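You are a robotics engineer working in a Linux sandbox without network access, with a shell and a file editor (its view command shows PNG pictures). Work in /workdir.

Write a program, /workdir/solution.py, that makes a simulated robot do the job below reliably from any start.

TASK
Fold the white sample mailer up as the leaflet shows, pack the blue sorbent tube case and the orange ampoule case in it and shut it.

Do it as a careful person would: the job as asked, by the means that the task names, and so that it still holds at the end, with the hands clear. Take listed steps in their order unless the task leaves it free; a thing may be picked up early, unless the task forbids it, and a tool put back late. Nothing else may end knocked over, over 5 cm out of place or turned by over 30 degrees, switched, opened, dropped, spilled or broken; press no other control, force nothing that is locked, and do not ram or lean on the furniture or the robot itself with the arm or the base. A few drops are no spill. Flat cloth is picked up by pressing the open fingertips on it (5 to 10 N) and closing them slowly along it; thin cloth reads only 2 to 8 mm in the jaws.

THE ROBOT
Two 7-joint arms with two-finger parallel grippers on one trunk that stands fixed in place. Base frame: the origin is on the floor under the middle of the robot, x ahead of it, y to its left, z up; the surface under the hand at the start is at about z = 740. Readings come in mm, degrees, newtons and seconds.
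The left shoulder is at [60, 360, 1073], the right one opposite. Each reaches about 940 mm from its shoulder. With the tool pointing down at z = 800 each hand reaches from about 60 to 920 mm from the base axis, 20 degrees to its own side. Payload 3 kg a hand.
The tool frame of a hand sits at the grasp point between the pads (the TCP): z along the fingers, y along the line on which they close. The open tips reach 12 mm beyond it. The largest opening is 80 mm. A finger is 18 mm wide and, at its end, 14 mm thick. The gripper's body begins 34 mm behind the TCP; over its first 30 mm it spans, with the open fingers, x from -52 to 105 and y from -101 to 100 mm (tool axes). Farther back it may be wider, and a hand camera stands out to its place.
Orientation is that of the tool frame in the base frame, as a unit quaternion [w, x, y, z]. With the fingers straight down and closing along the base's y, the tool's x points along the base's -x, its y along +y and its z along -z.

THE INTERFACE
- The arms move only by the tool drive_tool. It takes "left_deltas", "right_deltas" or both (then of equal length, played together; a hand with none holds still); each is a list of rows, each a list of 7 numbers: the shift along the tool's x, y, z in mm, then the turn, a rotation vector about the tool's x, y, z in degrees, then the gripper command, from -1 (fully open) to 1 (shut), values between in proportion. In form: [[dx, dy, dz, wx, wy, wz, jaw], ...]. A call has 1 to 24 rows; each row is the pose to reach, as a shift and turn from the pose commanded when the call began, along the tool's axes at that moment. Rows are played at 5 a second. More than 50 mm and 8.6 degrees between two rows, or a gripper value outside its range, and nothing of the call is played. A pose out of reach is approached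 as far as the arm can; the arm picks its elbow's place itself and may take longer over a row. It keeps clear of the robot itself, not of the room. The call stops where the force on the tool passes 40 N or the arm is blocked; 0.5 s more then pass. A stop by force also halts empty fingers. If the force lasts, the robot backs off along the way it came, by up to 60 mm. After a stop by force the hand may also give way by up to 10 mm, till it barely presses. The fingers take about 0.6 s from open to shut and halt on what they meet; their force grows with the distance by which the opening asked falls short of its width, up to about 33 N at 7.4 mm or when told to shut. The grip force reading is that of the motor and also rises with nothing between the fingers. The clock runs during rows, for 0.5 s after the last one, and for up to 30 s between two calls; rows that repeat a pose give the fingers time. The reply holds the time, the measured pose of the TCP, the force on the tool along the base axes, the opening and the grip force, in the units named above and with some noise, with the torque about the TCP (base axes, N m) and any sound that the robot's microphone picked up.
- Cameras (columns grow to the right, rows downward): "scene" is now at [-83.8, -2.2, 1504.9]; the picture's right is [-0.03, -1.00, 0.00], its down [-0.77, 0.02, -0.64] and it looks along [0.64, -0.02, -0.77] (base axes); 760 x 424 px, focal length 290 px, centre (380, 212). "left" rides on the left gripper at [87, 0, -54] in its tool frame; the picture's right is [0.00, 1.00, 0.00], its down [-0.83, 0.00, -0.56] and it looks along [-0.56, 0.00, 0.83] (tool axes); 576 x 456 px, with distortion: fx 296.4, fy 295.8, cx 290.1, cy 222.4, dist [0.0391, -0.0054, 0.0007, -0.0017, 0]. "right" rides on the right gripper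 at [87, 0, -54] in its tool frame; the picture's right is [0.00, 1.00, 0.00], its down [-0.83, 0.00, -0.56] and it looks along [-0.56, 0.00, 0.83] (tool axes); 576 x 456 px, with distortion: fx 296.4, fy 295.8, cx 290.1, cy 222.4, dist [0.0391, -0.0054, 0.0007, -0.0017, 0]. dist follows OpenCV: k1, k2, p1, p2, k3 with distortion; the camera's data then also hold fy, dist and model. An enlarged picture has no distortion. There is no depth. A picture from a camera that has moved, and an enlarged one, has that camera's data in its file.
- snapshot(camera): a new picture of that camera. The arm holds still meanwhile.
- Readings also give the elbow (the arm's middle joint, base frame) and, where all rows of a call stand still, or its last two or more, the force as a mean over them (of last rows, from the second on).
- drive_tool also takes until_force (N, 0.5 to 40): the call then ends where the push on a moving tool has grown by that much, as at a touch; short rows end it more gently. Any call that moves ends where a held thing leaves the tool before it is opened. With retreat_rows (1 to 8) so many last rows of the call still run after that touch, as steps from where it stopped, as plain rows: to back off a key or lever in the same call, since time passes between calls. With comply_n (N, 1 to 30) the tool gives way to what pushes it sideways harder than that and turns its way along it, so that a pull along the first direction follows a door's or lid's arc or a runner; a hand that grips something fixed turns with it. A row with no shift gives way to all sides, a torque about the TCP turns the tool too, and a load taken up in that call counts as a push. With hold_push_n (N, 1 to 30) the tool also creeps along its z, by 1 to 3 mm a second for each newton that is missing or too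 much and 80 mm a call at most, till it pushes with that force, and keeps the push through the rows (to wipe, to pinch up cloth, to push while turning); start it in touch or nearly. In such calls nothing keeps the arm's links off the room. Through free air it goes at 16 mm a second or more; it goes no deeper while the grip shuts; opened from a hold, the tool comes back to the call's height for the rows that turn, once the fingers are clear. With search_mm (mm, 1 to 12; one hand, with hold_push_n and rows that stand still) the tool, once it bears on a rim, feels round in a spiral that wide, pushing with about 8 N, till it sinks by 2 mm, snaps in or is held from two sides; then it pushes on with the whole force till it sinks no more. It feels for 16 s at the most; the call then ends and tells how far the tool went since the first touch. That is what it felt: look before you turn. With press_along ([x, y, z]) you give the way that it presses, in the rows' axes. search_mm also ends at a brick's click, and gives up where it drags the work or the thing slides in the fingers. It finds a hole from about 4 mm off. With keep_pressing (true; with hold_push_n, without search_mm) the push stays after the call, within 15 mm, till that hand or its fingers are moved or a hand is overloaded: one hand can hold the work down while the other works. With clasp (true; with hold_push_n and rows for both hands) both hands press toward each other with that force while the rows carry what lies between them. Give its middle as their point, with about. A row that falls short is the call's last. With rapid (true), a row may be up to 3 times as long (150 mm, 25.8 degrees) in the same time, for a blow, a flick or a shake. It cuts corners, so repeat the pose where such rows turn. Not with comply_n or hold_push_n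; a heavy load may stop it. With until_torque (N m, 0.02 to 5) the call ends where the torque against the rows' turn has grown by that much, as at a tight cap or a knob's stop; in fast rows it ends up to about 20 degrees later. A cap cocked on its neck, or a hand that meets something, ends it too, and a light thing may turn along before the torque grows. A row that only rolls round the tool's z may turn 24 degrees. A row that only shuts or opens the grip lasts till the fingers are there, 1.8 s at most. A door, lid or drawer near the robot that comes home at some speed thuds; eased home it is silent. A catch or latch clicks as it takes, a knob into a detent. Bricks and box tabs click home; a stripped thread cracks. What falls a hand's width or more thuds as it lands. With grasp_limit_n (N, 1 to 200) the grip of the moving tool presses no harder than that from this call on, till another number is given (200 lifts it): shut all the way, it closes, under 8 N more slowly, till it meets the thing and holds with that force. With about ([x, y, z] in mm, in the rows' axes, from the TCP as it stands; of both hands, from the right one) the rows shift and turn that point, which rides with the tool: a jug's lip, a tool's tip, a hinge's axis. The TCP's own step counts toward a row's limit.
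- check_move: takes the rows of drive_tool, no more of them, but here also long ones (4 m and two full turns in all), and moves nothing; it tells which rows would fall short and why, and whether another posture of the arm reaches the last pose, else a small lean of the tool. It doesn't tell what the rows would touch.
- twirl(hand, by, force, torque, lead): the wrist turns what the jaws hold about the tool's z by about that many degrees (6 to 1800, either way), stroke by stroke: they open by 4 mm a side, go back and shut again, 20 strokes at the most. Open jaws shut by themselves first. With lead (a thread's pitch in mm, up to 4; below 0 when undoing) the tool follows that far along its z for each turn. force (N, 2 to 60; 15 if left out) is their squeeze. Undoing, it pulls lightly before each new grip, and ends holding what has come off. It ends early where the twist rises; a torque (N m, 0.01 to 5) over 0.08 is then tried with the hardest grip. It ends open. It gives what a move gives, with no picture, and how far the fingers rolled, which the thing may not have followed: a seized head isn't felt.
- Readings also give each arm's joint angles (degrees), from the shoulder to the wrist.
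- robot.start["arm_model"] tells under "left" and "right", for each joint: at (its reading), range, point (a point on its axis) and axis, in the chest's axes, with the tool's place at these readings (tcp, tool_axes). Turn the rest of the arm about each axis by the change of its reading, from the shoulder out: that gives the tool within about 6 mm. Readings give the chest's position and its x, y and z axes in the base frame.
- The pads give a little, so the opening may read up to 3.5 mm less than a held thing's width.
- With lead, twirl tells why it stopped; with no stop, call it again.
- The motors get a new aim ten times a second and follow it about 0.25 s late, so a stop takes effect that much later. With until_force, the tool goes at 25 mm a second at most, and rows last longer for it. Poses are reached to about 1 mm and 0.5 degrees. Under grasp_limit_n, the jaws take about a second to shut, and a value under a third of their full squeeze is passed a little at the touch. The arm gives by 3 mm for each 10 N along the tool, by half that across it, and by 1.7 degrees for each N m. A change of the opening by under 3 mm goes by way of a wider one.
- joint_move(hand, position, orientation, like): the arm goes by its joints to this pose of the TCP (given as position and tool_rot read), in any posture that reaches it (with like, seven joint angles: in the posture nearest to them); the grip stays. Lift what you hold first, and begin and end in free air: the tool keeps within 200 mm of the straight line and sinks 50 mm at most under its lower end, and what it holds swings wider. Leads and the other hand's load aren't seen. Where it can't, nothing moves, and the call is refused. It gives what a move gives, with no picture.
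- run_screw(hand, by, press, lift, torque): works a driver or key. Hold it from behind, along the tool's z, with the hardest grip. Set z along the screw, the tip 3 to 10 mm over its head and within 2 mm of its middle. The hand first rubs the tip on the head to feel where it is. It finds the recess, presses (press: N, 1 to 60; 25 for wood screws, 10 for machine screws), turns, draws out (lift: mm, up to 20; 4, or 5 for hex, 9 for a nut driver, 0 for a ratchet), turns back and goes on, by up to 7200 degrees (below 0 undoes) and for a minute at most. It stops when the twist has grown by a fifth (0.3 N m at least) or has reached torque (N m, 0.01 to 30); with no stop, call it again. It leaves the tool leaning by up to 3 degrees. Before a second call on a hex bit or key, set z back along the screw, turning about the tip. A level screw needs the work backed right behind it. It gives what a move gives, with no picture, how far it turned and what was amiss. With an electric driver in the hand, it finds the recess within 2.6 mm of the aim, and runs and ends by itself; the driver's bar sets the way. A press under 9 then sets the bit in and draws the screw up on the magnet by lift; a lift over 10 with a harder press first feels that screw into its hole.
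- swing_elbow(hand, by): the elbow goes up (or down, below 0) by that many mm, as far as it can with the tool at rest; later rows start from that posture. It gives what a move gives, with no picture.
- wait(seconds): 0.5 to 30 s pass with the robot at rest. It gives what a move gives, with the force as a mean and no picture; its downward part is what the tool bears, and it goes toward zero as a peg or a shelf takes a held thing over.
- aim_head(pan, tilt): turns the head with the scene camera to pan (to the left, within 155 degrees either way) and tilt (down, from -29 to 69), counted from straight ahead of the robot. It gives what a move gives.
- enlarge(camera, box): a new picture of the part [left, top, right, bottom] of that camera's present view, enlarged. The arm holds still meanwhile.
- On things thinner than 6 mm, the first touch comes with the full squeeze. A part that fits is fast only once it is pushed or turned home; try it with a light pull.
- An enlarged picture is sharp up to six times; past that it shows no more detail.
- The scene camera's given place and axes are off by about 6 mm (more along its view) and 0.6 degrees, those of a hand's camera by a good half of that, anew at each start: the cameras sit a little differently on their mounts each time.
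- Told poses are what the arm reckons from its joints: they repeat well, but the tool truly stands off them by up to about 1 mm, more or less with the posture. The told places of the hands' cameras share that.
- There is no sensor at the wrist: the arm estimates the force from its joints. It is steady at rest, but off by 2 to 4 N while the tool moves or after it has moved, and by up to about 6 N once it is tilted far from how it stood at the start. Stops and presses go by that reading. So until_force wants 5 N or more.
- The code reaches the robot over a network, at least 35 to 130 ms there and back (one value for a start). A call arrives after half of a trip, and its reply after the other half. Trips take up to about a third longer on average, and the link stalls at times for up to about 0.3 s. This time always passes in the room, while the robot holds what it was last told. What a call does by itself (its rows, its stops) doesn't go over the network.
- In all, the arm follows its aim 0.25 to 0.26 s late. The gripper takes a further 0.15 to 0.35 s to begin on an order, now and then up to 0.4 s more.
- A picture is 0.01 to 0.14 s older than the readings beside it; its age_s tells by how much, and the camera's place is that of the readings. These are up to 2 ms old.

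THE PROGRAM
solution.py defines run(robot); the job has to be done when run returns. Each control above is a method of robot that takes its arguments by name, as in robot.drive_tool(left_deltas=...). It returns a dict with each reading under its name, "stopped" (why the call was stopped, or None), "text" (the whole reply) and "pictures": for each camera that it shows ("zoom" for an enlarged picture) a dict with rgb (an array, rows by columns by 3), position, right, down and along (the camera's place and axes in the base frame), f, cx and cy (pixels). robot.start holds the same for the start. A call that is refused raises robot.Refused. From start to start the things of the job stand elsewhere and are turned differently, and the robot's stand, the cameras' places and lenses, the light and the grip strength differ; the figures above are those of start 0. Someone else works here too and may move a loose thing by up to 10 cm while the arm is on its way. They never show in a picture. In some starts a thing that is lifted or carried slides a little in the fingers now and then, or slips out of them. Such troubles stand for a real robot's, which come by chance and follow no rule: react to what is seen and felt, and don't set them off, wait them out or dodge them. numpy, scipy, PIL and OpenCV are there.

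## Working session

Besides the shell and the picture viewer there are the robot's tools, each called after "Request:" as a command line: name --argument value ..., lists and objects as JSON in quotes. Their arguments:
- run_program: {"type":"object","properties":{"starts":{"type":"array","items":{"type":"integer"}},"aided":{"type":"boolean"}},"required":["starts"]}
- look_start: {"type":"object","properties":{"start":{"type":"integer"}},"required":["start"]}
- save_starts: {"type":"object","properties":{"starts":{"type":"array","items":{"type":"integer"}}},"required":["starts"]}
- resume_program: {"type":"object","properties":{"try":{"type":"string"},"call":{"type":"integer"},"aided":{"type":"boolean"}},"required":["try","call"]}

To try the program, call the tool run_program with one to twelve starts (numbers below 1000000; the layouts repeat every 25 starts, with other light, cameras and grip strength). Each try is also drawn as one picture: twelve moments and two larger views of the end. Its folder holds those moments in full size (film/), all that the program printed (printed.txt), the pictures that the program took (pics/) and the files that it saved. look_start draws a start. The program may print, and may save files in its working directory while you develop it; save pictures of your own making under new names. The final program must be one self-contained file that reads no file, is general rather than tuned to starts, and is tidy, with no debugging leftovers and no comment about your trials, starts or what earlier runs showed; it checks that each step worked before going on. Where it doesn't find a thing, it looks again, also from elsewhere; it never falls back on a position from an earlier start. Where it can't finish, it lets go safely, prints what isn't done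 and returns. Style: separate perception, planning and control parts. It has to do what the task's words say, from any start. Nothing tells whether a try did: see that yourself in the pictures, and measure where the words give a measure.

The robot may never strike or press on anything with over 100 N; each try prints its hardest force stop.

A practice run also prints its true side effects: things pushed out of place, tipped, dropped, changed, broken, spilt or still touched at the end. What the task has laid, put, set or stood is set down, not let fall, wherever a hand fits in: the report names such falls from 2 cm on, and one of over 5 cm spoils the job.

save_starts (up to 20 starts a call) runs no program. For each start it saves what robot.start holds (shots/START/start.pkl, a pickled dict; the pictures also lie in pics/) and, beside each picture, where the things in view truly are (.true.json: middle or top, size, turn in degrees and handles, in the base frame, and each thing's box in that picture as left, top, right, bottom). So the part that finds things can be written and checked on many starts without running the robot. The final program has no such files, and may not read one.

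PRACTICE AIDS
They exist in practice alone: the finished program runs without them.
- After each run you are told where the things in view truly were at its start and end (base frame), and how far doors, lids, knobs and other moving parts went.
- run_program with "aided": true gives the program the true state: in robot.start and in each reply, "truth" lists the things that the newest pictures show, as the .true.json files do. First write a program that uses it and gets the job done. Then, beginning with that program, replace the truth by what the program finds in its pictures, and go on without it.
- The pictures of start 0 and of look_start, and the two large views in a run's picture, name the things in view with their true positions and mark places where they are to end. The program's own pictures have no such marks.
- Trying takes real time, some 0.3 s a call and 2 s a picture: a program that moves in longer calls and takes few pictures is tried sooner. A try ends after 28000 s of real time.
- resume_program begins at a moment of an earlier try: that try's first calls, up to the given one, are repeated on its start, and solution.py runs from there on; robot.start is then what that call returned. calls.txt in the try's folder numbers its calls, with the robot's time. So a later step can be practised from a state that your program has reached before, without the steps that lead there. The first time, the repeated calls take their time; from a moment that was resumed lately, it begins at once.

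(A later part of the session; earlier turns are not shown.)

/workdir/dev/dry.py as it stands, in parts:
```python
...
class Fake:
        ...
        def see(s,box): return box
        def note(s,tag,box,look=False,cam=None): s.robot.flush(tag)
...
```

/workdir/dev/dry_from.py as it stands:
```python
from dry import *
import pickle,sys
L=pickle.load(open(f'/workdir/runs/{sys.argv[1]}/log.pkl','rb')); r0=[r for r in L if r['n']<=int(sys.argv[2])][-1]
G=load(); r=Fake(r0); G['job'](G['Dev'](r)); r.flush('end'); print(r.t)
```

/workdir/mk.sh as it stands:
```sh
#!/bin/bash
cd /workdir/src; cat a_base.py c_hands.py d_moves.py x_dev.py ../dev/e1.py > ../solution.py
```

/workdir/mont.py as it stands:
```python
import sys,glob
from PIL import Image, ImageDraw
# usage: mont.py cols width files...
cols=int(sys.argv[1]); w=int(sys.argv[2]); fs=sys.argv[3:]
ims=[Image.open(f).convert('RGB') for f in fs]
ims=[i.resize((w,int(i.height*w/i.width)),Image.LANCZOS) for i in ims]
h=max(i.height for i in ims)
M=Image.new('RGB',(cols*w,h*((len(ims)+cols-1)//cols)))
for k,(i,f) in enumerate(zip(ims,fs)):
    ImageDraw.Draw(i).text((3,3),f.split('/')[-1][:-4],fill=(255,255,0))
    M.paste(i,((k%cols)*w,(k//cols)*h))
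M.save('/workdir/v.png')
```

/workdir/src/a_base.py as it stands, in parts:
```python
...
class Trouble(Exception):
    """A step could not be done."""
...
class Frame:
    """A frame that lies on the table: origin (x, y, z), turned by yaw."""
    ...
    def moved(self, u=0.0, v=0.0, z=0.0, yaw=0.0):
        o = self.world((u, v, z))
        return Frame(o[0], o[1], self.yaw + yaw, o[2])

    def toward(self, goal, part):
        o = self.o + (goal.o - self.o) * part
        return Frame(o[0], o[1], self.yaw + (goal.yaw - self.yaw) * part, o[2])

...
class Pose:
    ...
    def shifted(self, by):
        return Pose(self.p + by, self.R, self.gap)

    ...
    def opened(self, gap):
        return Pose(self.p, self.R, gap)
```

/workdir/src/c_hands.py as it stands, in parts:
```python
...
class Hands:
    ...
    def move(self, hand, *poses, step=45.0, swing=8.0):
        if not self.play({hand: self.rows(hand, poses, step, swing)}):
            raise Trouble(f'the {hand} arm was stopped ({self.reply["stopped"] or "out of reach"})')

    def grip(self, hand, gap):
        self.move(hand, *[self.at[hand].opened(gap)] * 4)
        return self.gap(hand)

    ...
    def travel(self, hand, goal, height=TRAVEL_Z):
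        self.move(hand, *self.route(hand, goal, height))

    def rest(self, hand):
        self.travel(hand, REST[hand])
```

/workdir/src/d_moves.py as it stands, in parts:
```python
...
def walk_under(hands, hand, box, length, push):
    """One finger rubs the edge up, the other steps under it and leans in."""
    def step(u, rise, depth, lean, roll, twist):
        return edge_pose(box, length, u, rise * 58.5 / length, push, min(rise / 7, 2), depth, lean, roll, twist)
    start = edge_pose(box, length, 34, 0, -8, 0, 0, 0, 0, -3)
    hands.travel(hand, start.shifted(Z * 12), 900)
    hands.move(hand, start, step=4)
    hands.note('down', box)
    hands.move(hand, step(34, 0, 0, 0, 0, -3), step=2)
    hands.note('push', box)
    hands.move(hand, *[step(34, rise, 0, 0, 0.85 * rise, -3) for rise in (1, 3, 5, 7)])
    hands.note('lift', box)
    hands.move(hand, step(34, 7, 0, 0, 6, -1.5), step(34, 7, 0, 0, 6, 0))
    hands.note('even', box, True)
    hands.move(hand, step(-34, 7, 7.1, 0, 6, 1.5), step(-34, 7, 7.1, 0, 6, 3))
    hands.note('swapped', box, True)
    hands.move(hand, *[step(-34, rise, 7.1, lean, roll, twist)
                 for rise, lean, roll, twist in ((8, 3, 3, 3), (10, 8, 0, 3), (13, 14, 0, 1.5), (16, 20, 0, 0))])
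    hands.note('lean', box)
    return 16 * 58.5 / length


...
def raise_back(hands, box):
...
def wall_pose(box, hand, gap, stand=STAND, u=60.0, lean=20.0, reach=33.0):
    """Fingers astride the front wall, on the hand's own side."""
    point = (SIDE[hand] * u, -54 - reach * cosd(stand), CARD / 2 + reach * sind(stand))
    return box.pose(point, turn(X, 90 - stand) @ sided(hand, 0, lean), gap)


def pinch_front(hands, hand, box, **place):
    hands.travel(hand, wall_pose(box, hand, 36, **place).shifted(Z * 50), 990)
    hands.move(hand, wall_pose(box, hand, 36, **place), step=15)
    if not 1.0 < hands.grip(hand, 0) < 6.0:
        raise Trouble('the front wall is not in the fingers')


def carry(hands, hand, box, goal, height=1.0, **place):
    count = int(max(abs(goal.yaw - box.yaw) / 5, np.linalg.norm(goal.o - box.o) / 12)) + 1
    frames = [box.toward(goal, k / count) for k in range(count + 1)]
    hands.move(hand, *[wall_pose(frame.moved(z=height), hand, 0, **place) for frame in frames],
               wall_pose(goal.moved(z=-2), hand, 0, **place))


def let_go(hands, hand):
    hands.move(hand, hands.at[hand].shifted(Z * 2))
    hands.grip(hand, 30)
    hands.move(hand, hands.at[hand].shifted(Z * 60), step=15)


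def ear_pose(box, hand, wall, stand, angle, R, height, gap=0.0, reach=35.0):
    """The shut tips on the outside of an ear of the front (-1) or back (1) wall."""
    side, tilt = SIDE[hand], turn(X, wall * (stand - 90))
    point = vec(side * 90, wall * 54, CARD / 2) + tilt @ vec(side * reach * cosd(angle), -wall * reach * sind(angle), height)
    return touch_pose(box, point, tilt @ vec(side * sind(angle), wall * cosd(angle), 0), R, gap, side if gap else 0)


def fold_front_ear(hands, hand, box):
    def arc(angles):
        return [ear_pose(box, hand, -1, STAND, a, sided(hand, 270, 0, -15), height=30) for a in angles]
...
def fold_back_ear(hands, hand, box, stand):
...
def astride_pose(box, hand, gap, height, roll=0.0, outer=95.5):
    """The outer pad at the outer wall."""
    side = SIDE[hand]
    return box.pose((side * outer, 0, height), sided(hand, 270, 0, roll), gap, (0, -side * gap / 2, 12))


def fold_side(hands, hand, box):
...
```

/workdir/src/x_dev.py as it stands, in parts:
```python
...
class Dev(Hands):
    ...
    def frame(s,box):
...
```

```bash
cd /workdir && python3 - <<'E'
s=open('src/d_moves.py').read()
i=s.index('def pinch_front'); j=s.index('def let_go')
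s=s[:i]+'''def pinch_front(hands, hand, box, **place):
    hands.travel(hand, wall_pose(box, hand, 36, **place).shifted(Z * 50), 990)
    hands.move(hand, wall_pose(box, hand, 36, **place), step=15)
    shut_on_wall(hands, hand)


def shut_on_wall(hands, hand):
    if not 1.0 < hands.grip(hand, 0) < 6.0:
        raise Trouble('the front wall is not in the fingers')


def hold_front(hands, hand, box):
    pinch_front(hands, hand, box)
    hands.move(hand, wall_pose(box.moved(z=-2), hand, 0))


def carry(hands, hand, box, goal):
    place = dict(u=35.0, lean=0.0)
    pinch_front(hands, hand, box, **place)
    count = int(max(abs(goal.yaw - box.yaw) / 5, np.linalg.norm(goal.o - box.o) / 12)) + 1
    frames = [box.toward(goal, k / count) for k in range(count + 1)]
    hands.move(hand, *[wall_pose(frame.moved(z=1), hand, 0, **place) for frame in frames], wall_pose(goal, hand, 0, **place))
    hands.grip(hand, 30)
    hands.move(hand, wall_pose(goal, hand, 30), swing=4)
    shut_on_wall(hands, hand)
    hands.move(hand, wall_pose(goal.moved(z=-2), hand, 0))


'''+s[j:]
s=s.replace("""    hands.note('even', box, True)
""","").replace("""    hands.note('swapped', box, True)
""","")
open('src/d_moves.py','w').write(s)
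E
cat > dev/e1.py <<'E'
def job(H):
    H.at['left'].gap=40
    H.B=B=H.see(Frame(620,-160,-193))
    raise_back(H,B)
    H.rest('left'); H.rest('right')
    B=H.see(B)
    H.B=S=Frame(590,-200,-90)
    carry(H,'right',B,S)
    H.note('carried',S,True)
    H.robot.B=S; H.robot.ang=dict(F=85,B=83)
    fold_front_ear(H,'left',S)
    H.robot.ang=dict(F=85,B=83,lfe=90)
    fold_back_ear(H,'left',S,83)
    H.robot.ang=dict(F=85,B=83,lfe=90,lbe=90)
    hold_front(H,'left',S)
    let_go(H,'right')
    H.note('changed',S,True)
    fold_front_ear(H,'right',S)
    H.robot.ang=dict(F=85,B=83,lfe=90,lbe=90,rfe=90)
    fold_back_ear(H,'right',S,83)
    H.robot.ang=dict(F=85,B=83,lfe=90,lbe=90,rfe=90,rbe=90); H.robot.skip=('ro','rt','ri','rfe','rbe')
    fold_side(H,'right',S)
    H.rest('right')
    H.note('end',S,True)
E
./mk.sh; python3 dev/dry_from.py 028_start0 24
```

```text
under #13 t=25 r:table=5(block #13.3)
154 #22 t=48 r:joint=14(q7 [ 32  23  -9 115  28  36 105] #22.4)
back up #24 t=61 r:joint=15(q7 [ 34  25 -11 114  29  35 104] #23.2)
ear #36 t=95 arms=13( #35.10) l:card=3(f-2-lfe #36.1) hands=17(body/block #36.16)
beside #41 t=115 arms=20( #39.1) l:card=2(f-2-lbe #41.6)
free #43 t=118 l:card=2(f-2-lbe #42.1)
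above #46 t=127 l:joint=-5(q7 [ 30  39   2 107 -93  13 117] #44.21) arms=-6( #46.11) l:card=2(block-L #46.11)
back ear #48 t=138 arms=5( #47.0)
changed #55 t=151 arms=-12( #49.8) l:card=-2(f+2-F #52.0) r:card=-1(f-2-F #53.0)
ear #57 t=159 hands=17(block/body #57.16) r:card=3(f+2-rfe #57.1)
beside #62 t=179 r:card=2(f+2-rbe #62.6)
free #64 t=181 r:card=2(f+2-rbe #63.1)
above #67 t=191 r:joint=4(q6 [ -6  37   3 136 -14 -29  11] #66.4) r:card=2(block-L #67.11)
under #72 t=210 l:card=1(f-2-F #71.0)
down #73 t=211 l:card=-2(f+2-F #73.3)
down #80 t=226 arms=17( #80.7)
20 #81 t=228 arms=20( #81.0)
shut #82 t=230 arms=29( #82.0)
open #83 t=231 arms=29( #83.0)
side #84 t=233 arms=29( #84.0)
236.29999999999993
```

Request:
resume_program --try "028_start0" --call 24 --aided true

```text
start 0: the program ran to its end; ended at 297 s after 132 calls; force stops 0; side effects: sample mailer front is still touched; picture: runs/032_start0/film.png
truly, at the start (base frame, mm): white sample mailer middle [546.0, -134.0, 741.0], turned -93.0 degrees; blue sorbent tube case middle [584.0, 268.0, 752.0], turned 52.0 degrees; white sample mailer inside top [550.0, -134.0, 743.0], turned -93.0 degrees; orange ampoule case middle [650.0, 215.0, 752.0], turned 52.0 degrees; grey post tray middle [617.0, 242.0, 744.0], turned 52.0 degrees; white sample mailer right back ear middle [621.0, -252.0, 741.0], turned to 0.0 degrees (shut 90.0, open 0.0); white sample mailer right outer wall middle [538.0, -257.0, 741.0], turned to -0.0 degrees (shut 90.0, open 0.0); white sample mailer right wall top middle [536.0, -290.0, 741.0], turned to 0.0 degrees (shut 90.0, open 0.0); white sample mailer right lid wing middle [705.0, -247.0, 741.0], turned to 0.0 degrees (shut 90.0, open 0.0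); white sample mailer right inner wall middle [534.0, -322.0, 741.0], turned to 0.0 degrees (shut 90.0, open 0.0); white sample mailer back wall middle [629.0, -139.0, 741.0], turned to -0.0 degrees (shut 90.0, open 0.0); white sample mailer left inner wall middle [557.0, 54.0, 741.0], turned to 0.0 degrees (shut 90.0, open 0.0); white sample mailer right front ear middle [457.0, -242.0, 741.0], turned to -0.0 degrees (shut 90.0, open 0.0); white sample mailer lid middle [711.0, -144.0, 741.0], turned to -0.0 degrees (shut 90.0, open 0.0); white sample mailer left wall top middle [555.0, 22.0, 741.0], turned to 0.0 degrees (shut 90.0, open 0.0); white sample mailer front wall middle [462.0, -129.0, 741.0], turned to 0.0 degrees (shut 90.0, open 0.0)
truly, at the end (base frame, mm): white sample mailer middle [591.0, -201.0, 742.0], turned -90.0 degrees; blue sorbent tube case middle [584.0, 268.0, 752.0], turned 52.0 degrees; white sample mailer inside top [595.0, -201.0, 743.0], turned -90.0 degrees; orange ampoule case middle [650.0, 215.0, 752.0], turned 52.0 degrees; white sample mailer left front ear middle [558.0, -110.0, 772.0], turned to 86.8 degrees (shut 90.0, open 0.0); white sample mailer front wall middle [534.0, -201.0, 771.0], turned to 84.9 degrees (shut 90.0, open 0.0); white sample mailer left outer wall middle [591.0, -78.0, 742.0], turned to 0.7 degrees (shut 90.0, open 0.0); white sample mailer left back ear middle [630.0, -108.0, 775.0], turned to 80.4 degrees (shut 90.0, open 0.0); white sample mailer left wall top middle [591.0, -45.0, 742.0], turned to 0.7 degrees (shut 90.0, open 0.0); white sample mailer back wall middle [652.0, -201.0, 770.0], turned to 74.7 degrees (shut 90.0, open 0.0); white sample mailer left inner wall middle [591.0,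 -13.0, 743.0], turned to 0.5 degrees (shut 90.0, open 0.0); white sample mailer left lid wing middle [666.0, -98.0, 851.0], turned to 0.1 degrees (shut 90.0, open 0.0); white sample mailer right front ear middle [558.0, -292.0, 772.0], turned to 87.9 degrees (shut 90.0, open 0.0); white sample mailer lid middle [666.0, -201.0, 851.0], turned to 8.6 degrees (shut 90.0, open 0.0); white sample mailer right inner wall middle [590.0, -308.0, 809.0], turned to 64.6 degrees (shut 90.0, open 0.0); white sample mailer right back ear middle [629.0, -294.0, 775.0], turned to 83.8 degrees (shut 90.0, open 0.0)
truly, parts that move: white sample mailer right back ear turns from 90 (shut) to 0 (open) degrees: 0 at the start, -4.6 to 144.6 on the way, 83.8 at the end; white sample mailer right outer wall turns from 90 (shut) to 0 (open) degrees: -0 at the start, -0.3 to 91.1 on the way, 50.9 at the end; white sample mailer right wall top turns from 90 (shut) to 0 (open) degrees: 0 at the start, -0.6 to 67.9 on the way, 32.7 at the end; white sample mailer right lid wing turns from 90 (shut) to 0 (open) degrees: 0 at the start, 0 to 0.1 on the way, 0.1 at the end; white sample mailer right inner wall turns from 90 (shut) to 0 (open) degrees: 0 at the start, 0 to 117.8 on the way, 64.6 at the end; white sample mailer back wall turns from 90 (shut) to 0 (open) degrees: -0 at the start, -0 to 137.8 on the way, 74.7 at the end; white sample mailer left inner wall turns from 90 (shut) to 0 (open) degrees: 0 at the start, 0 to 0.5 on the way, 0.5 at the end; white sample mailer right front ear turns from 90 (shut) to 0 (open) degrees: -0 at the start, -0.9 to 148.7 on the way, 87.9 at the end
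] g2.8 r:e[ 0.8  0.6 -0.2] F[-0.4  2.5 -2.1] g0.0
      box [-0.4  0. ] -1.1 z28 tilt17 F=79 B=73 lfe=87 rfe=88 lbe=80 rbe=84 lo=3 ?L,T,lw,rw
[108] down t=271 l:e[-0.3  0.8  1.2] F[-1.3  0.4  3.9] g2.8 r:e[ 1.5  0.5 -0.4] F[-0.1  2.9 -2.5] g0.0
      box [1.8 1. ] 0.0 z1 tilt0 F=85 B=73 lfe=87 rfe=88 lbe=80 rbe=84 ro=10 rt=6 ri=6 ?L,T,lw,rw
[110] 62 t=274 l:e[-0.2  0.9  1.2] F[0.4 1.3 3.4] g2.8 r:e[1.  0.9 0. ] F[ 0.5  2.9 -3.9] g0.0
      box [1.8 1. ] 0.0 z1 tilt0 F=85 B=73 lfe=87 rfe=88 lbe=80 rbe=84 ro=56 rt=8 ri=7 ?L,T,li,lw
[112] spun t=277 l:e[-0.7  0.3  1.2] F[ 1.  -0.1  4.2] g2.8 r:e[ 0.7  0.2 -0. ] F[ 1.   1.9 -2.7] g0.0
      box [ 1.6 -0.2] 0.0 z3 tilt3 F=88 B=73 lfe=87 rfe=88 lbe=80 rbe=84 ro=58 rt=5 ri=4 ?L,T,li,lw
[114] 90 t=279 l:e[-0.7  0.5  1.2] F[0.  0.1 2.1] g2.8 r:e[ 0.8  0.8 -0.2] F[ 1.7  2.  -2. ] g0.0
      box [ 1.2 -0. ] 0.0 z2 tilt2 F=87 L=9 lfe=87 rfe=89 lbe=80 rbe=88 ro=86 rt=5 ri=4 ?B,T,li,lw
[116] 50 t=280 l:e[-1.1  0.5  1.2] F[-1.  -1.2  3.2] g2.8 r:e[ 1.3  0.7 -0.4] F[ 2.7  2.9 -0.7] g0.0
      box [0.5 1. ] 0.0 z1 tilt0 F=85 L=9 lfe=87 rfe=100 lbe=80 rbe=95 ro=91 rt=38 ri=13 ?B,T,li,lw
[119] flat t=284 l:e[-1.   0.5  1.1] F[-2.3 -2.5  3.5] g2.8 r:e[0.6 0.7 1.3] F[0.9 2.  1.5] g44.5
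      box [0.8 1. ] 0.0 z0 tilt0 F=85 B=74 lfe=87 rfe=96 lbe=80 rbe=102 ro=91 rt=68 ri=22 ?L,T,li,lw
[121] down t=287 l:e[-0.6 -0.   1. ] F[-2.7 -1.1  4.3] g2.8 r:e[ 0.4  0.6 -0.4] F[-0.1  0.8  1.1] g47.3
      box [ 1.6 -0. ] 0.0 z0 tilt0 F=85 B=73 lfe=87 rfe=89 lbe=80 rbe=89 ro=88 rt=48 ri=89 ?L,T,li,lw
[123] 20 t=288 l:e[0.3 0.1 1.1] F[0.8 0.9 1.8] g2.8 r:e[-0.4  0.4  0. ] F[-4.8  0.1  4.5] g25.1
      box [ 2.6 -0. ] 0.0 z1 tilt0 F=85 B=74 lfe=87 rfe=89 lbe=80 rbe=89 ro=90 rt=43 ri=114 ?L,T,li,lw
[125] shut t=291 l:e[ 1.3 -0.   1. ] F[3.2 0.5 2.4] g2.8 r:e[-0.6 -0.2  0. ] F[-4.4 -0.1  1.8] g18.4
      box [ 3.6 -0.2] -0.5 z1 tilt0 F=85 B=74 lfe=87 rfe=90 lbe=80 rbe=89 ro=90 rt=48 ri=118 ?L,T,li,lw
[127] open t=292 l:e[ 1.4 -0.   0.9] F[4.9 0.1 1.9] g2.8 r:e[-2.2  0.5  1.8] F[-4.5  1.5  4.2] g35.2
      box [ 3.6 -0.2] -0.5 z0 tilt0 F=85 B=75 lfe=87 rfe=89 lbe=80 rbe=89 ro=89 rt=42 ri=110 ?L,T,li,lw
[129] side t=294 l:e[-0.6  0.4  1.3] F[2.1 0.8 3.3] g2.8 r:e[1.1 0.2 0. ] F[-1.5  0.7 -0.3] g34.3
      box [1.2 0.7] 0.0 z1 tilt0 F=85 L=9 lfe=87 rfe=88 lbe=80 rbe=84 ro=51 rt=33 ri=65 ?B,T,li,lw
[131] end t=297 l:e[-0.7  0.5  1.2] F[-1.1  1.4  4. ] g2.8
      box [1.1 1. ] 0.0 z1 tilt0 F=85 B=75 L=9 lfe=87 rfe=88 lbe=80 rbe=84 ri=65 ?T,ro,rt,rw
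```

```bash
cd /workdir && cut -c1-190 runs/032_start0/printed.txt | sed -n 12,75p | grep -v '^\[' | cut -c1-120; ls runs/032_start0/pics | tail -14 | tr '\n' ' '; python3 mont.py 3 560 $(ls runs/032_start0/pics/*.png | tail -12); grep -n enlarge runs/032_start0/calls.txt | tail -14 | tr '\n' ';'
```

```text
      box [-1.1 -1.3] 0.5 z0 tilt0 F=83 B=70 L=11 T=4 ?lt,li,rt,ri
      box [-0.  -0.6] 0.6 z1 tilt0 F=83 B=28 T=1 ?lt,li,rt,ri
      box [ 0.1 -0.7] 0.6 z1 tilt0 F=83 B=28 T=1 ?lfe,lo,lt,li
      box [ 0.2 -0.9] 0.6 z1 tilt0 F=83 B=73 L=8 T=1 ?lfe,lo,lt,li
      box [ 0.2 -1.2] 0.6 z1 tilt0 F=83 B=105 L=8 T=2 ?lfe,lo,lt,li
      box [ 0.2 -1.2] 0.6 z1 tilt0 F=83 B=138 L=22 T=3 rbe=-3 ?lbe,lo,lt,li
      box [-0.  -1.2] 0.6 z1 tilt0 F=83 B=138 L=22 T=3 rbe=-5 ?lbe,lo,lt,li
      box [ 0.5 -1.1] 0.6 z0 tilt0 F=83 B=80 L=10 T=2 lbe=-1 rbe=-1 ?lfe,lo,lt,li
      box [1.  1.2] 0.0 z1 tilt0 F=85 B=77 L=9 T=2 rbe=-1 ?lbe,lt,li,lw
      box [1.4 2. ] 0.0 z1 tilt0 F=84 B=77 lfe=148 lbe=-1 rbe=-1 ?L,T,ri,rw
      box [1.  1.8] 0.0 z1 tilt0 F=85 B=77 lfe=87 lbe=-1 rbe=-1 ?L,T,ri,rw
      box [1.  1.2] 0.0 z1 tilt0 F=85 B=92 lfe=87 lbe=83 rbe=-1 ?L,T,ri,rw
      box [1.  1.8] 0.0 z1 tilt0 F=85 B=81 lfe=87 lbe=40 rbe=-1 ?L,T,ri,rw
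      box [1.6 2. ] 0.0 z1 tilt0 F=85 B=79 L=9 lfe=87 lbe=141 ?T,rbe,ri,rw
      box [1.  1.2] 0.0 z1 tilt0 F=85 B=73 lfe=87 lbe=81 rbe=-1 ?L,T,ri,rw
      box [1.2 1. ] 0.0 z1 tilt0 F=85 B=73 L=9 lfe=87 lbe=80 ?T,rbe,ri,lw
      box [1.4 1. ] 0.0 z1 tilt0 F=85 B=73 lfe=87 rfe=149 lbe=80 rbe=-1 ?L,T,li,lw
      box [1.8 1. ] 0.0 z1 tilt0 F=85 B=73 lfe=87 rfe=88 lbe=80 rbe=-1 ?L,T,li,lw
      box [1.8 0.2] 0.0 z1 tilt0 F=85 B=91 lfe=87 rfe=88 lbe=80 rbe=85 ?L,T,li,lw
      box [1.8 1. ] 0.0 z1 tilt0 F=85 B=81 lfe=87 rfe=88 lbe=80 rbe=42 ?L,T,li,lw
      box [0.6 1. ] 0.5 z0 tilt0 F=85 B=77 L=9 lfe=87 rfe=88 lbe=80 rbe=144 ?T,li,ri,lw
      box [ 1.8 -0. ] 0.0 z1 tilt0 F=85 B=73 lfe=87 rfe=88 lbe=80 rbe=84 ?L,T,li,lw
      box [-0.4  0. ] -1.1 z28 tilt17 F=79 B=73 lfe=87 rfe=88 lbe=80 rbe=84 lo=3 ?L,T,lw,rw
      box [1.8 1. ] 0.0 z1 tilt0 F=85 B=73 lfe=87 rfe=88 lbe=80 rbe=84 ro=10 rt=6 ri=6 ?L,T,lw,rw
      box [1.8 1. ] 0.0 z1 tilt0 F=85 B=73 lfe=87 rfe=88 lbe=80 rbe=84 ro=56 rt=8 ri=7 ?L,T,li,lw
      box [ 1.6 -0.2] 0.0 z3 tilt3 F=88 B=73 lfe=87 rfe=88 lbe=80 rbe=84 ro=58 rt=5 ri=4 ?L,T,li,lw
      box [ 1.2 -0. ] 0.0 z2 tilt2 F=87 L=9 lfe=87 rfe=89 lbe=80 rbe=88 ro=86 rt=5 ri=4 ?B,T,li,lw
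      box [0.5 1. ] 0.0 z1 tilt0 F=85 L=9 lfe=87 rfe=100 lbe=80 rbe=95 ro=91 rt=38 ri=13 ?B,T,li,lw
      box [0.8 1. ] 0.0 z0 tilt0 F=85 B=74 lfe=87 rfe=96 lbe=80 rbe=102 ro=91 rt=68 ri=22 ?L,T,li,lw
      box [ 1.6 -0. ] 0.0 z0 tilt0 F=85 B=73 lfe=87 rfe=89 lbe=80 rbe=89 ro=88 rt=48 ri=89 ?L,T,li,lw
      box [ 2.6 -0. ] 0.0 z1 tilt0 F=85 B=74 lfe=87 rfe=89 lbe=80 rbe=89 ro=90 rt=43 ri=114 ?L,T,li,lw
      box [ 3.6 -0.2] -0.5 z1 tilt0 F=85 B=74 lfe=87 rfe=90 lbe=80 rbe=89 ro=90 rt=48 ri=118 ?L,T,li,lw
176_zoom.json 176_zoom.png 178_zoom.json 178_zoom.png 180_zoom.json 180_zoom.png 182_zoom.json 182_zoom.png 185_zoom.json 185_zoom.png 187_zoom.json 187_zoom.png 189_zoom.json 189_zoom.png 127:127 261.9 s enlarge;131:131 269.6 s enlarge;133:133 271.2 s enlarge;135:135 273.8 s enlarge;137:137 277.1 s enlarge;139:139 278.8 s enlarge;141:141 280.5 s enlarge;144:144 283.8 s enlarge;146:146 287.0 s enlarge;148:148 288.5 s enlarge;150:150 290.6 s enlarge;152:152 292.3 s enlarge;154:154 294.0 s enlarge;156:156 297.3 s enlarge;
```

View /workdir/v.png

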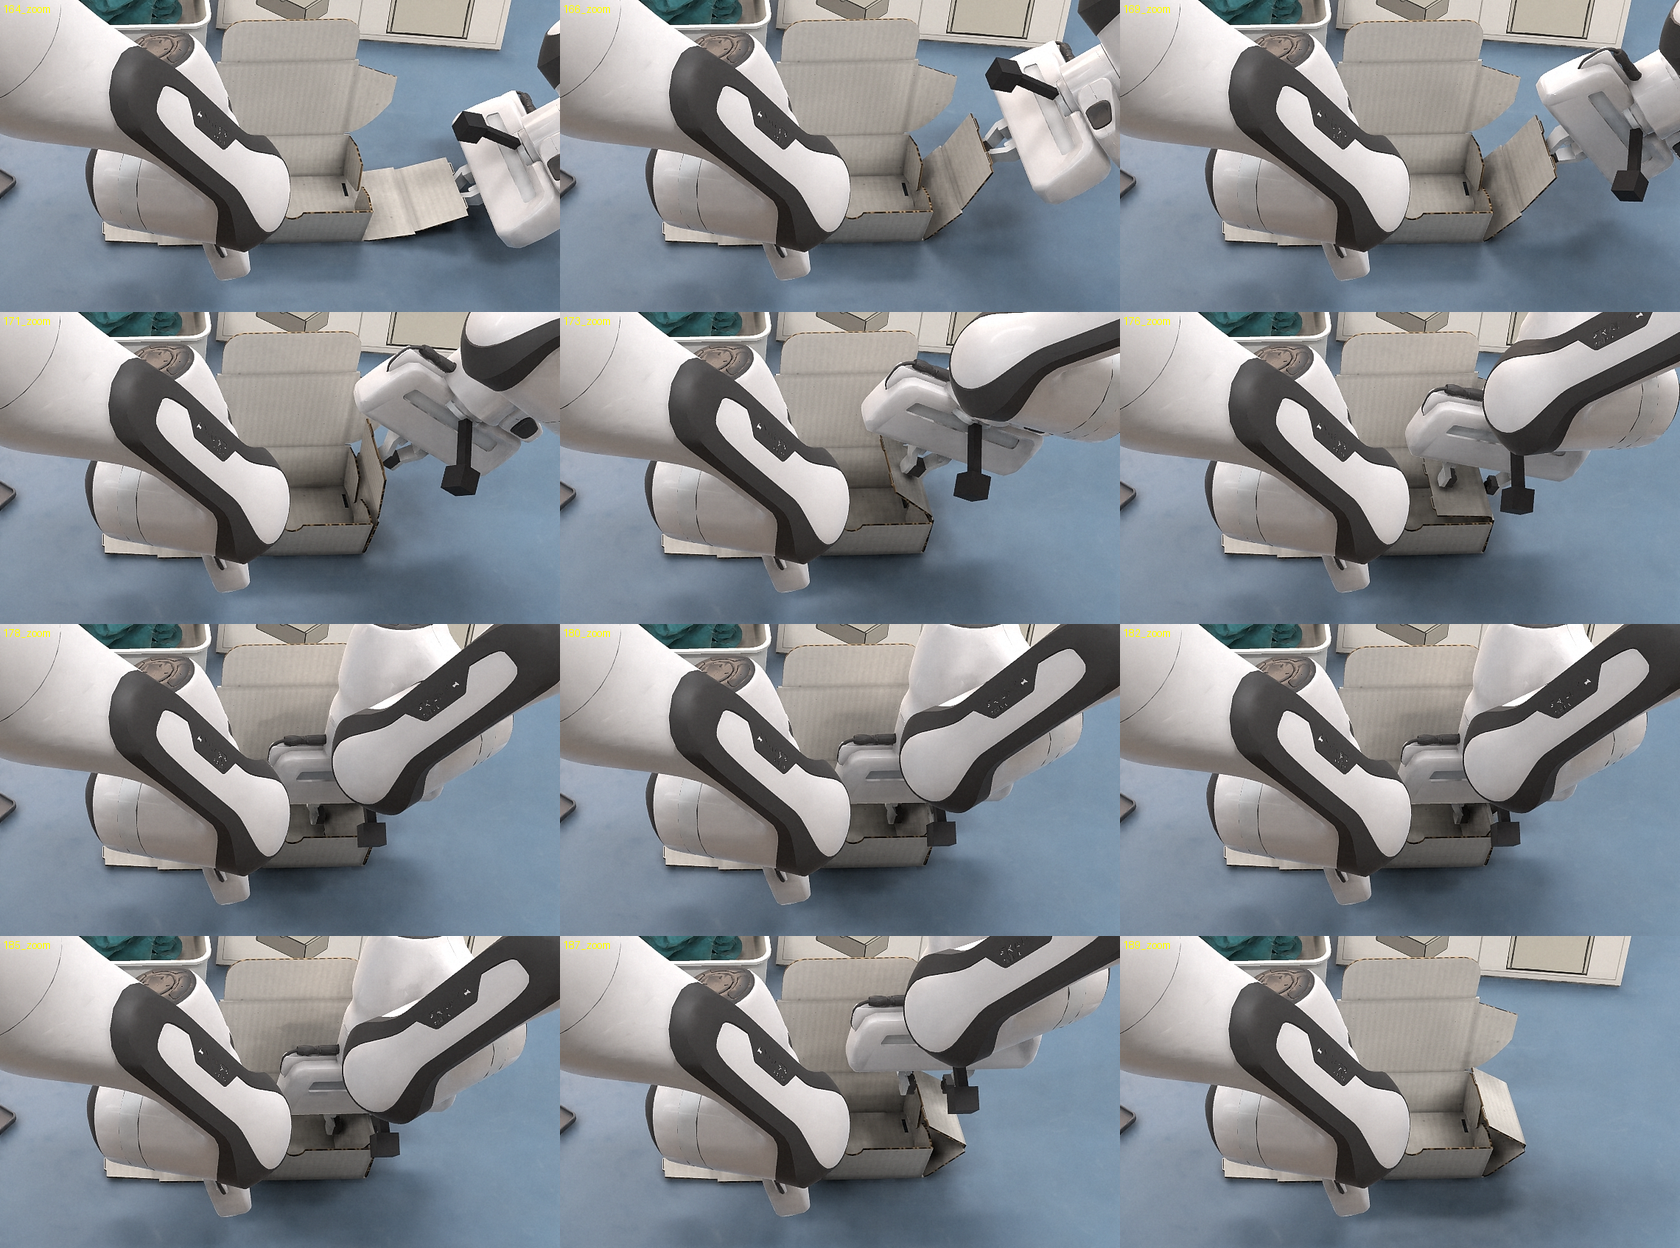

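```bash
cd /workdir && cat > dev/e1.py <<'E'
def job(H):
    H.B=box=Frame(590,-200,-90); hand='right'; hands=H
    H.at['left']=wall_pose(box.moved(z=-2),'left',0)
    H.at['right']=astride_pose(box,hand,44,22,0,96.5)
    hands.move('left',wall_pose(box.moved(z=-2),'left',0,stand=89))
    hands.note('89', box, True)
    hands.move(hand, *[astride_pose(box, hand, gap, 22) for gap in (36, 30, 30)])
    for z in (17,14,11):
        hands.move(hand, astride_pose(box, hand, 30, z),step=2)
        hands.note(f'z{z}', box, True)
    hands.move(hand, *[astride_pose(box, hand, gap, 11) for gap in (24,18,18,18)])
    hands.note('18', box, True)
    hands.move(hand, *[astride_pose(box, hand, 10, 11, 0, 94.8).opened(gap) for gap in (10, 0, 0, 0, 0, 0)])
    hands.note('shut', box, True)
    hands.note('shut', box, True,cam='right')
    hands.grip(hand, 34)
    hands.note('open', box, True)
    hands.move(hand, hands.at[hand].shifted(Z * 70), step=15)
    hands.note('side', box, True)
    H.rest('right')
    H.note('end',box,True)
E
./mk.sh
```

```text
(no output)
```

Request:
resume_program --try "032_start0" --call 145 --aided true

```text
start 0: the program ran to its end; ended at 304 s after 21 calls; force stops 0; side effects: sample mailer front is still touched; picture: runs/033_start0/film.png
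truly, at the start (base frame, mm): white sample mailer middle [546.0, -134.0, 741.0], turned -93.0 degrees; blue sorbent tube case middle [584.0, 268.0, 752.0], turned 52.0 degrees; white sample mailer inside top [550.0, -134.0, 743.0], turned -93.0 degrees; orange ampoule case middle [650.0, 215.0, 752.0], turned 52.0 degrees; grey post tray middle [617.0, 242.0, 744.0], turned 52.0 degrees; white sample mailer right back ear middle [621.0, -252.0, 741.0], turned to 0.0 degrees (shut 90.0, open 0.0); white sample mailer right outer wall middle [538.0, -257.0, 741.0], turned to -0.0 degrees (shut 90.0, open 0.0); white sample mailer right wall top middle [536.0, -290.0, 741.0], turned to 0.0 degrees (shut 90.0, open 0.0); white sample mailer right lid wing middle [705.0, -247.0, 741.0], turned to 0.0 degrees (shut 90.0, open 0.0); white sample mailer right inner wall middle [534.0, -322.0, 741.0], turned to 0.0 degrees (shut 90.0, open 0.0); white sample mailer back wall middle [629.0, -139.0, 741.0], turned to -0.0 degrees (shut 90.0, open 0.0); white sample mailer left inner wall middle [557.0, 54.0, 741.0], turned to 0.0 degrees (shut 90.0, open 0.0); white sample mailer right front ear middle [457.0, -242.0, 741.0], turned to -0.0 degrees (shut 90.0, open 0.0); white sample mailer lid middle [711.0, -144.0, 741.0], turned to -0.0 degrees (shut 90.0, open 0.0); white sample mailer left wall top middle [555.0, 22.0, 741.0], turned to 0.0 degrees (shut 90.0, open 0.0); white sample mailer front wall middle [462.0, -129.0, 741.0], turned to 0.0 degrees (shut 90.0, open 0.0)
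truly, at the end (base frame, mm): white sample mailer middle [590.0, -202.0, 742.0], turned -90.0 degrees; blue sorbent tube case middle [584.0, 268.0, 752.0], turned 52.0 degrees; white sample mailer inside top [594.0, -202.0, 743.0], turned -90.0 degrees; orange ampoule case middle [650.0, 215.0, 752.0], turned 52.0 degrees; white sample mailer left front ear middle [560.0, -111.0, 770.0], turned to 86.8 degrees (shut 90.0, open 0.0); white sample mailer front wall middle [536.0, -202.0, 771.0], turned to 88.9 degrees (shut 90.0, open 0.0); white sample mailer left outer wall middle [591.0, -79.0, 742.0], turned to 0.6 degrees (shut 90.0, open 0.0); white sample mailer left back ear middle [629.0, -108.0, 775.0], turned to 80.4 degrees (shut 90.0, open 0.0); white sample mailer left wall top middle [591.0, -46.0, 742.0], turned to 0.7 degrees (shut 90.0, open 0.0); white sample mailer back wall middle [652.0, -202.0, 770.0], turned to 75.5 degrees (shut 90.0, open 0.0); white sample mailer left inner wall middle [591.0, -14.0, 743.0], turned to 0.5 degrees (shut 90.0, open 0.0); white sample mailer left lid wing middle [665.0, -99.0, 851.0], turned to 0.1 degrees (shut 90.0, open 0.0); white sample mailer lid middle [664.0, -202.0, 851.0], turned to 8.6 degrees (shut 90.0, open 0.0); white sample mailer right front ear middle [559.0, -293.0, 770.0], turned to 87.9 degrees (shut 90.0, open 0.0); white sample mailer right inner wall middle [590.0, -308.0, 808.0], turned to 66.7 degrees (shut 90.0, open 0.0); white sample mailer right back ear middle [628.0, -294.0, 775.0], turned to 83.9 degrees (shut 90.0, open 0.0)
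truly, parts that move: white sample mailer right back ear turns from 90 (shut) to 0 (open) degrees: 0 at the start, -4.6 to 144.6 on the way, 83.9 at the end; white sample mailer right outer wall turns from 90 (shut) to 0 (open) degrees: -0 at the start, -0.3 to 91.1 on the way, 50.6 at the end; white sample mailer right wall top turns from 90 (shut) to 0 (open) degrees: 0 at the start, -0.6 to 67.9 on the way, 32.7 at the end; white sample mailer right lid wing turns from 90 (shut) to 0 (open) degrees: 0 at the start, 0 to 0.1 on the way, 0.1 at the end; white sample mailer right inner wall turns from 90 (shut) to 0 (open) degrees: 0 at the start, 0 to 113 on the way, 66.7 at the end; white sample mailer back wall turns from 90 (shut) to 0 (open) degrees: -0 at the start, -0 to 137.8 on the way, 75.5 at the end; white sample mailer left inner wall turns from 90 (shut) to 0 (open) degrees: 0 at the start, 0 to 0.5 on the way, 0.5 at the end; white sample mailer right front ear turns from 90 (shut) to 0 (open) degrees: -0 at the start, -0.9 to 148.7 on the way, 87.9 at the end
[1] 89 t=288 l:e[-0.2  0.5  0.9] F[-1.8  0.2  2.9] g2.8 r:e[ 1.1  0.5 -0.7] F[0.7 0.8 0.2] g44.7
      box [2.  0.2] 0.0 z1 tilt0 F=89 B=73 L=9 lfe=87 rfe=89 lbe=80 rbe=89 ro=88 rt=47 ri=92 ?T,li,lw,rw
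[5] z17 t=291 l:e[0.  0.2 0.9] F[0.7 0.6 2.1] g2.8 r:e[1.1 0.5 4.4] F[-0.7 -3.7 11.4] g32.0
      box [ 2. -0.] 0.0 z0 tilt0 F=89 B=74 L=9 lfe=87 rfe=89 lbe=80 rbe=89 ro=89 rt=41 ri=110 ?T,li,lw,rw
[7] z14 t=292 l:e[0.  0.1 0.9] F[ 1.  -0.1  2. ] g2.8 r:e[1.1 0.8 6.5] F[-0.1 -3.3 14.5] g31.5
      box [ 2. -0.] 0.0 z0 tilt0 F=89 B=74 L=9 lfe=87 rfe=89 lbe=80 rbe=89 ro=89 rt=42 ri=110 ?T,li,lw,rw
[9] z11 t=293 l:e[0.  0.1 0.9] F[1.6 1.3 2.2] g2.8 r:e[0.9 1.4 8.8] F[ 1.7 -5.6 20.9] g32.2
      box [ 2. -0.] 0.0 z0 tilt0 F=89 B=74 L=9 lfe=87 rfe=89 lbe=80 rbe=89 ro=89 rt=41 ri=110 ?T,li,lw,rw
[11] 18 t=294 l:e[ 0.2 -0.2  1. ] F[2.3 1.1 3.1] g2.8 r:e[-3.5  1.7  9.1] F[-8.1 -3.3 18.4] g29.1
      box [ 2.2 -0. ] 0.0 z0 tilt0 F=89 B=74 L=9 lfe=87 rfe=89 lbe=80 rbe=89 ro=89 rt=42 ri=112 ?T,li,lw,rw
[13] shut t=296 l:e[ 0.9 -0.3  0.8] F[2.8 2.8 2.6] g2.8 r:e[-5.7  1.9  8.7] F[-12.1  -1.7  18.4] g28.3
      box [ 3. -0.] 0.0 z0 tilt0 F=88 B=75 L=9 lfe=87 rfe=89 lbe=80 rbe=89 ro=89 rt=42 ri=113 ?T,li,lw,rw
[14] shut t=296 l:e[ 0.9 -0.3  0.8] F[2.8 2.8 2.6] g2.8 r:e[-5.7  1.9  8.7] F[-12.1  -1.7  18.4] g28.3
      box [ 3. -0.] 0.0 z0 tilt0 F=88 B=75 L=9 lfe=87 rfe=89 ro=89 rt=42 ri=113 ?T,lbe,rbe,rw
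[16] open t=299 l:e[-0.1  0.2  1. ] F[0.3 0.8 4.1] g2.8 r:e[-6.5  1.8  9.3] F[-2.5  1.9  2.2] g34.8
      box [2.  0.2] 0.0 z0 tilt0 F=89 B=76 L=9 lfe=87 rfe=89 ro=89 rt=43 ri=109 ?T,lbe,rbe,rw
[18] side t=301 l:e[-0.1 -0.   1. ] F[-1.1 -0.7  4.5] g2.8 r:e[ 1.4  0.1 -0.7] F[-0.  -1.  -0.8] g34.5
      box [2.  0.2] 0.0 z1 tilt0 F=89 B=76 L=9 lfe=87 rfe=88 rbe=84 ro=51 rt=33 ri=67 ?T,lbe,lw,rw
[20] end t=304 l:e[-0.2  0.1  1. ] F[0.5 0.8 4.5] g2.8
      box [2.  0.2] 0.0 z1 tilt0 F=89 B=76 L=9 lfe=87 rfe=88 rbe=84 ro=51 ri=67 ?T,lbe,rt,rw
```

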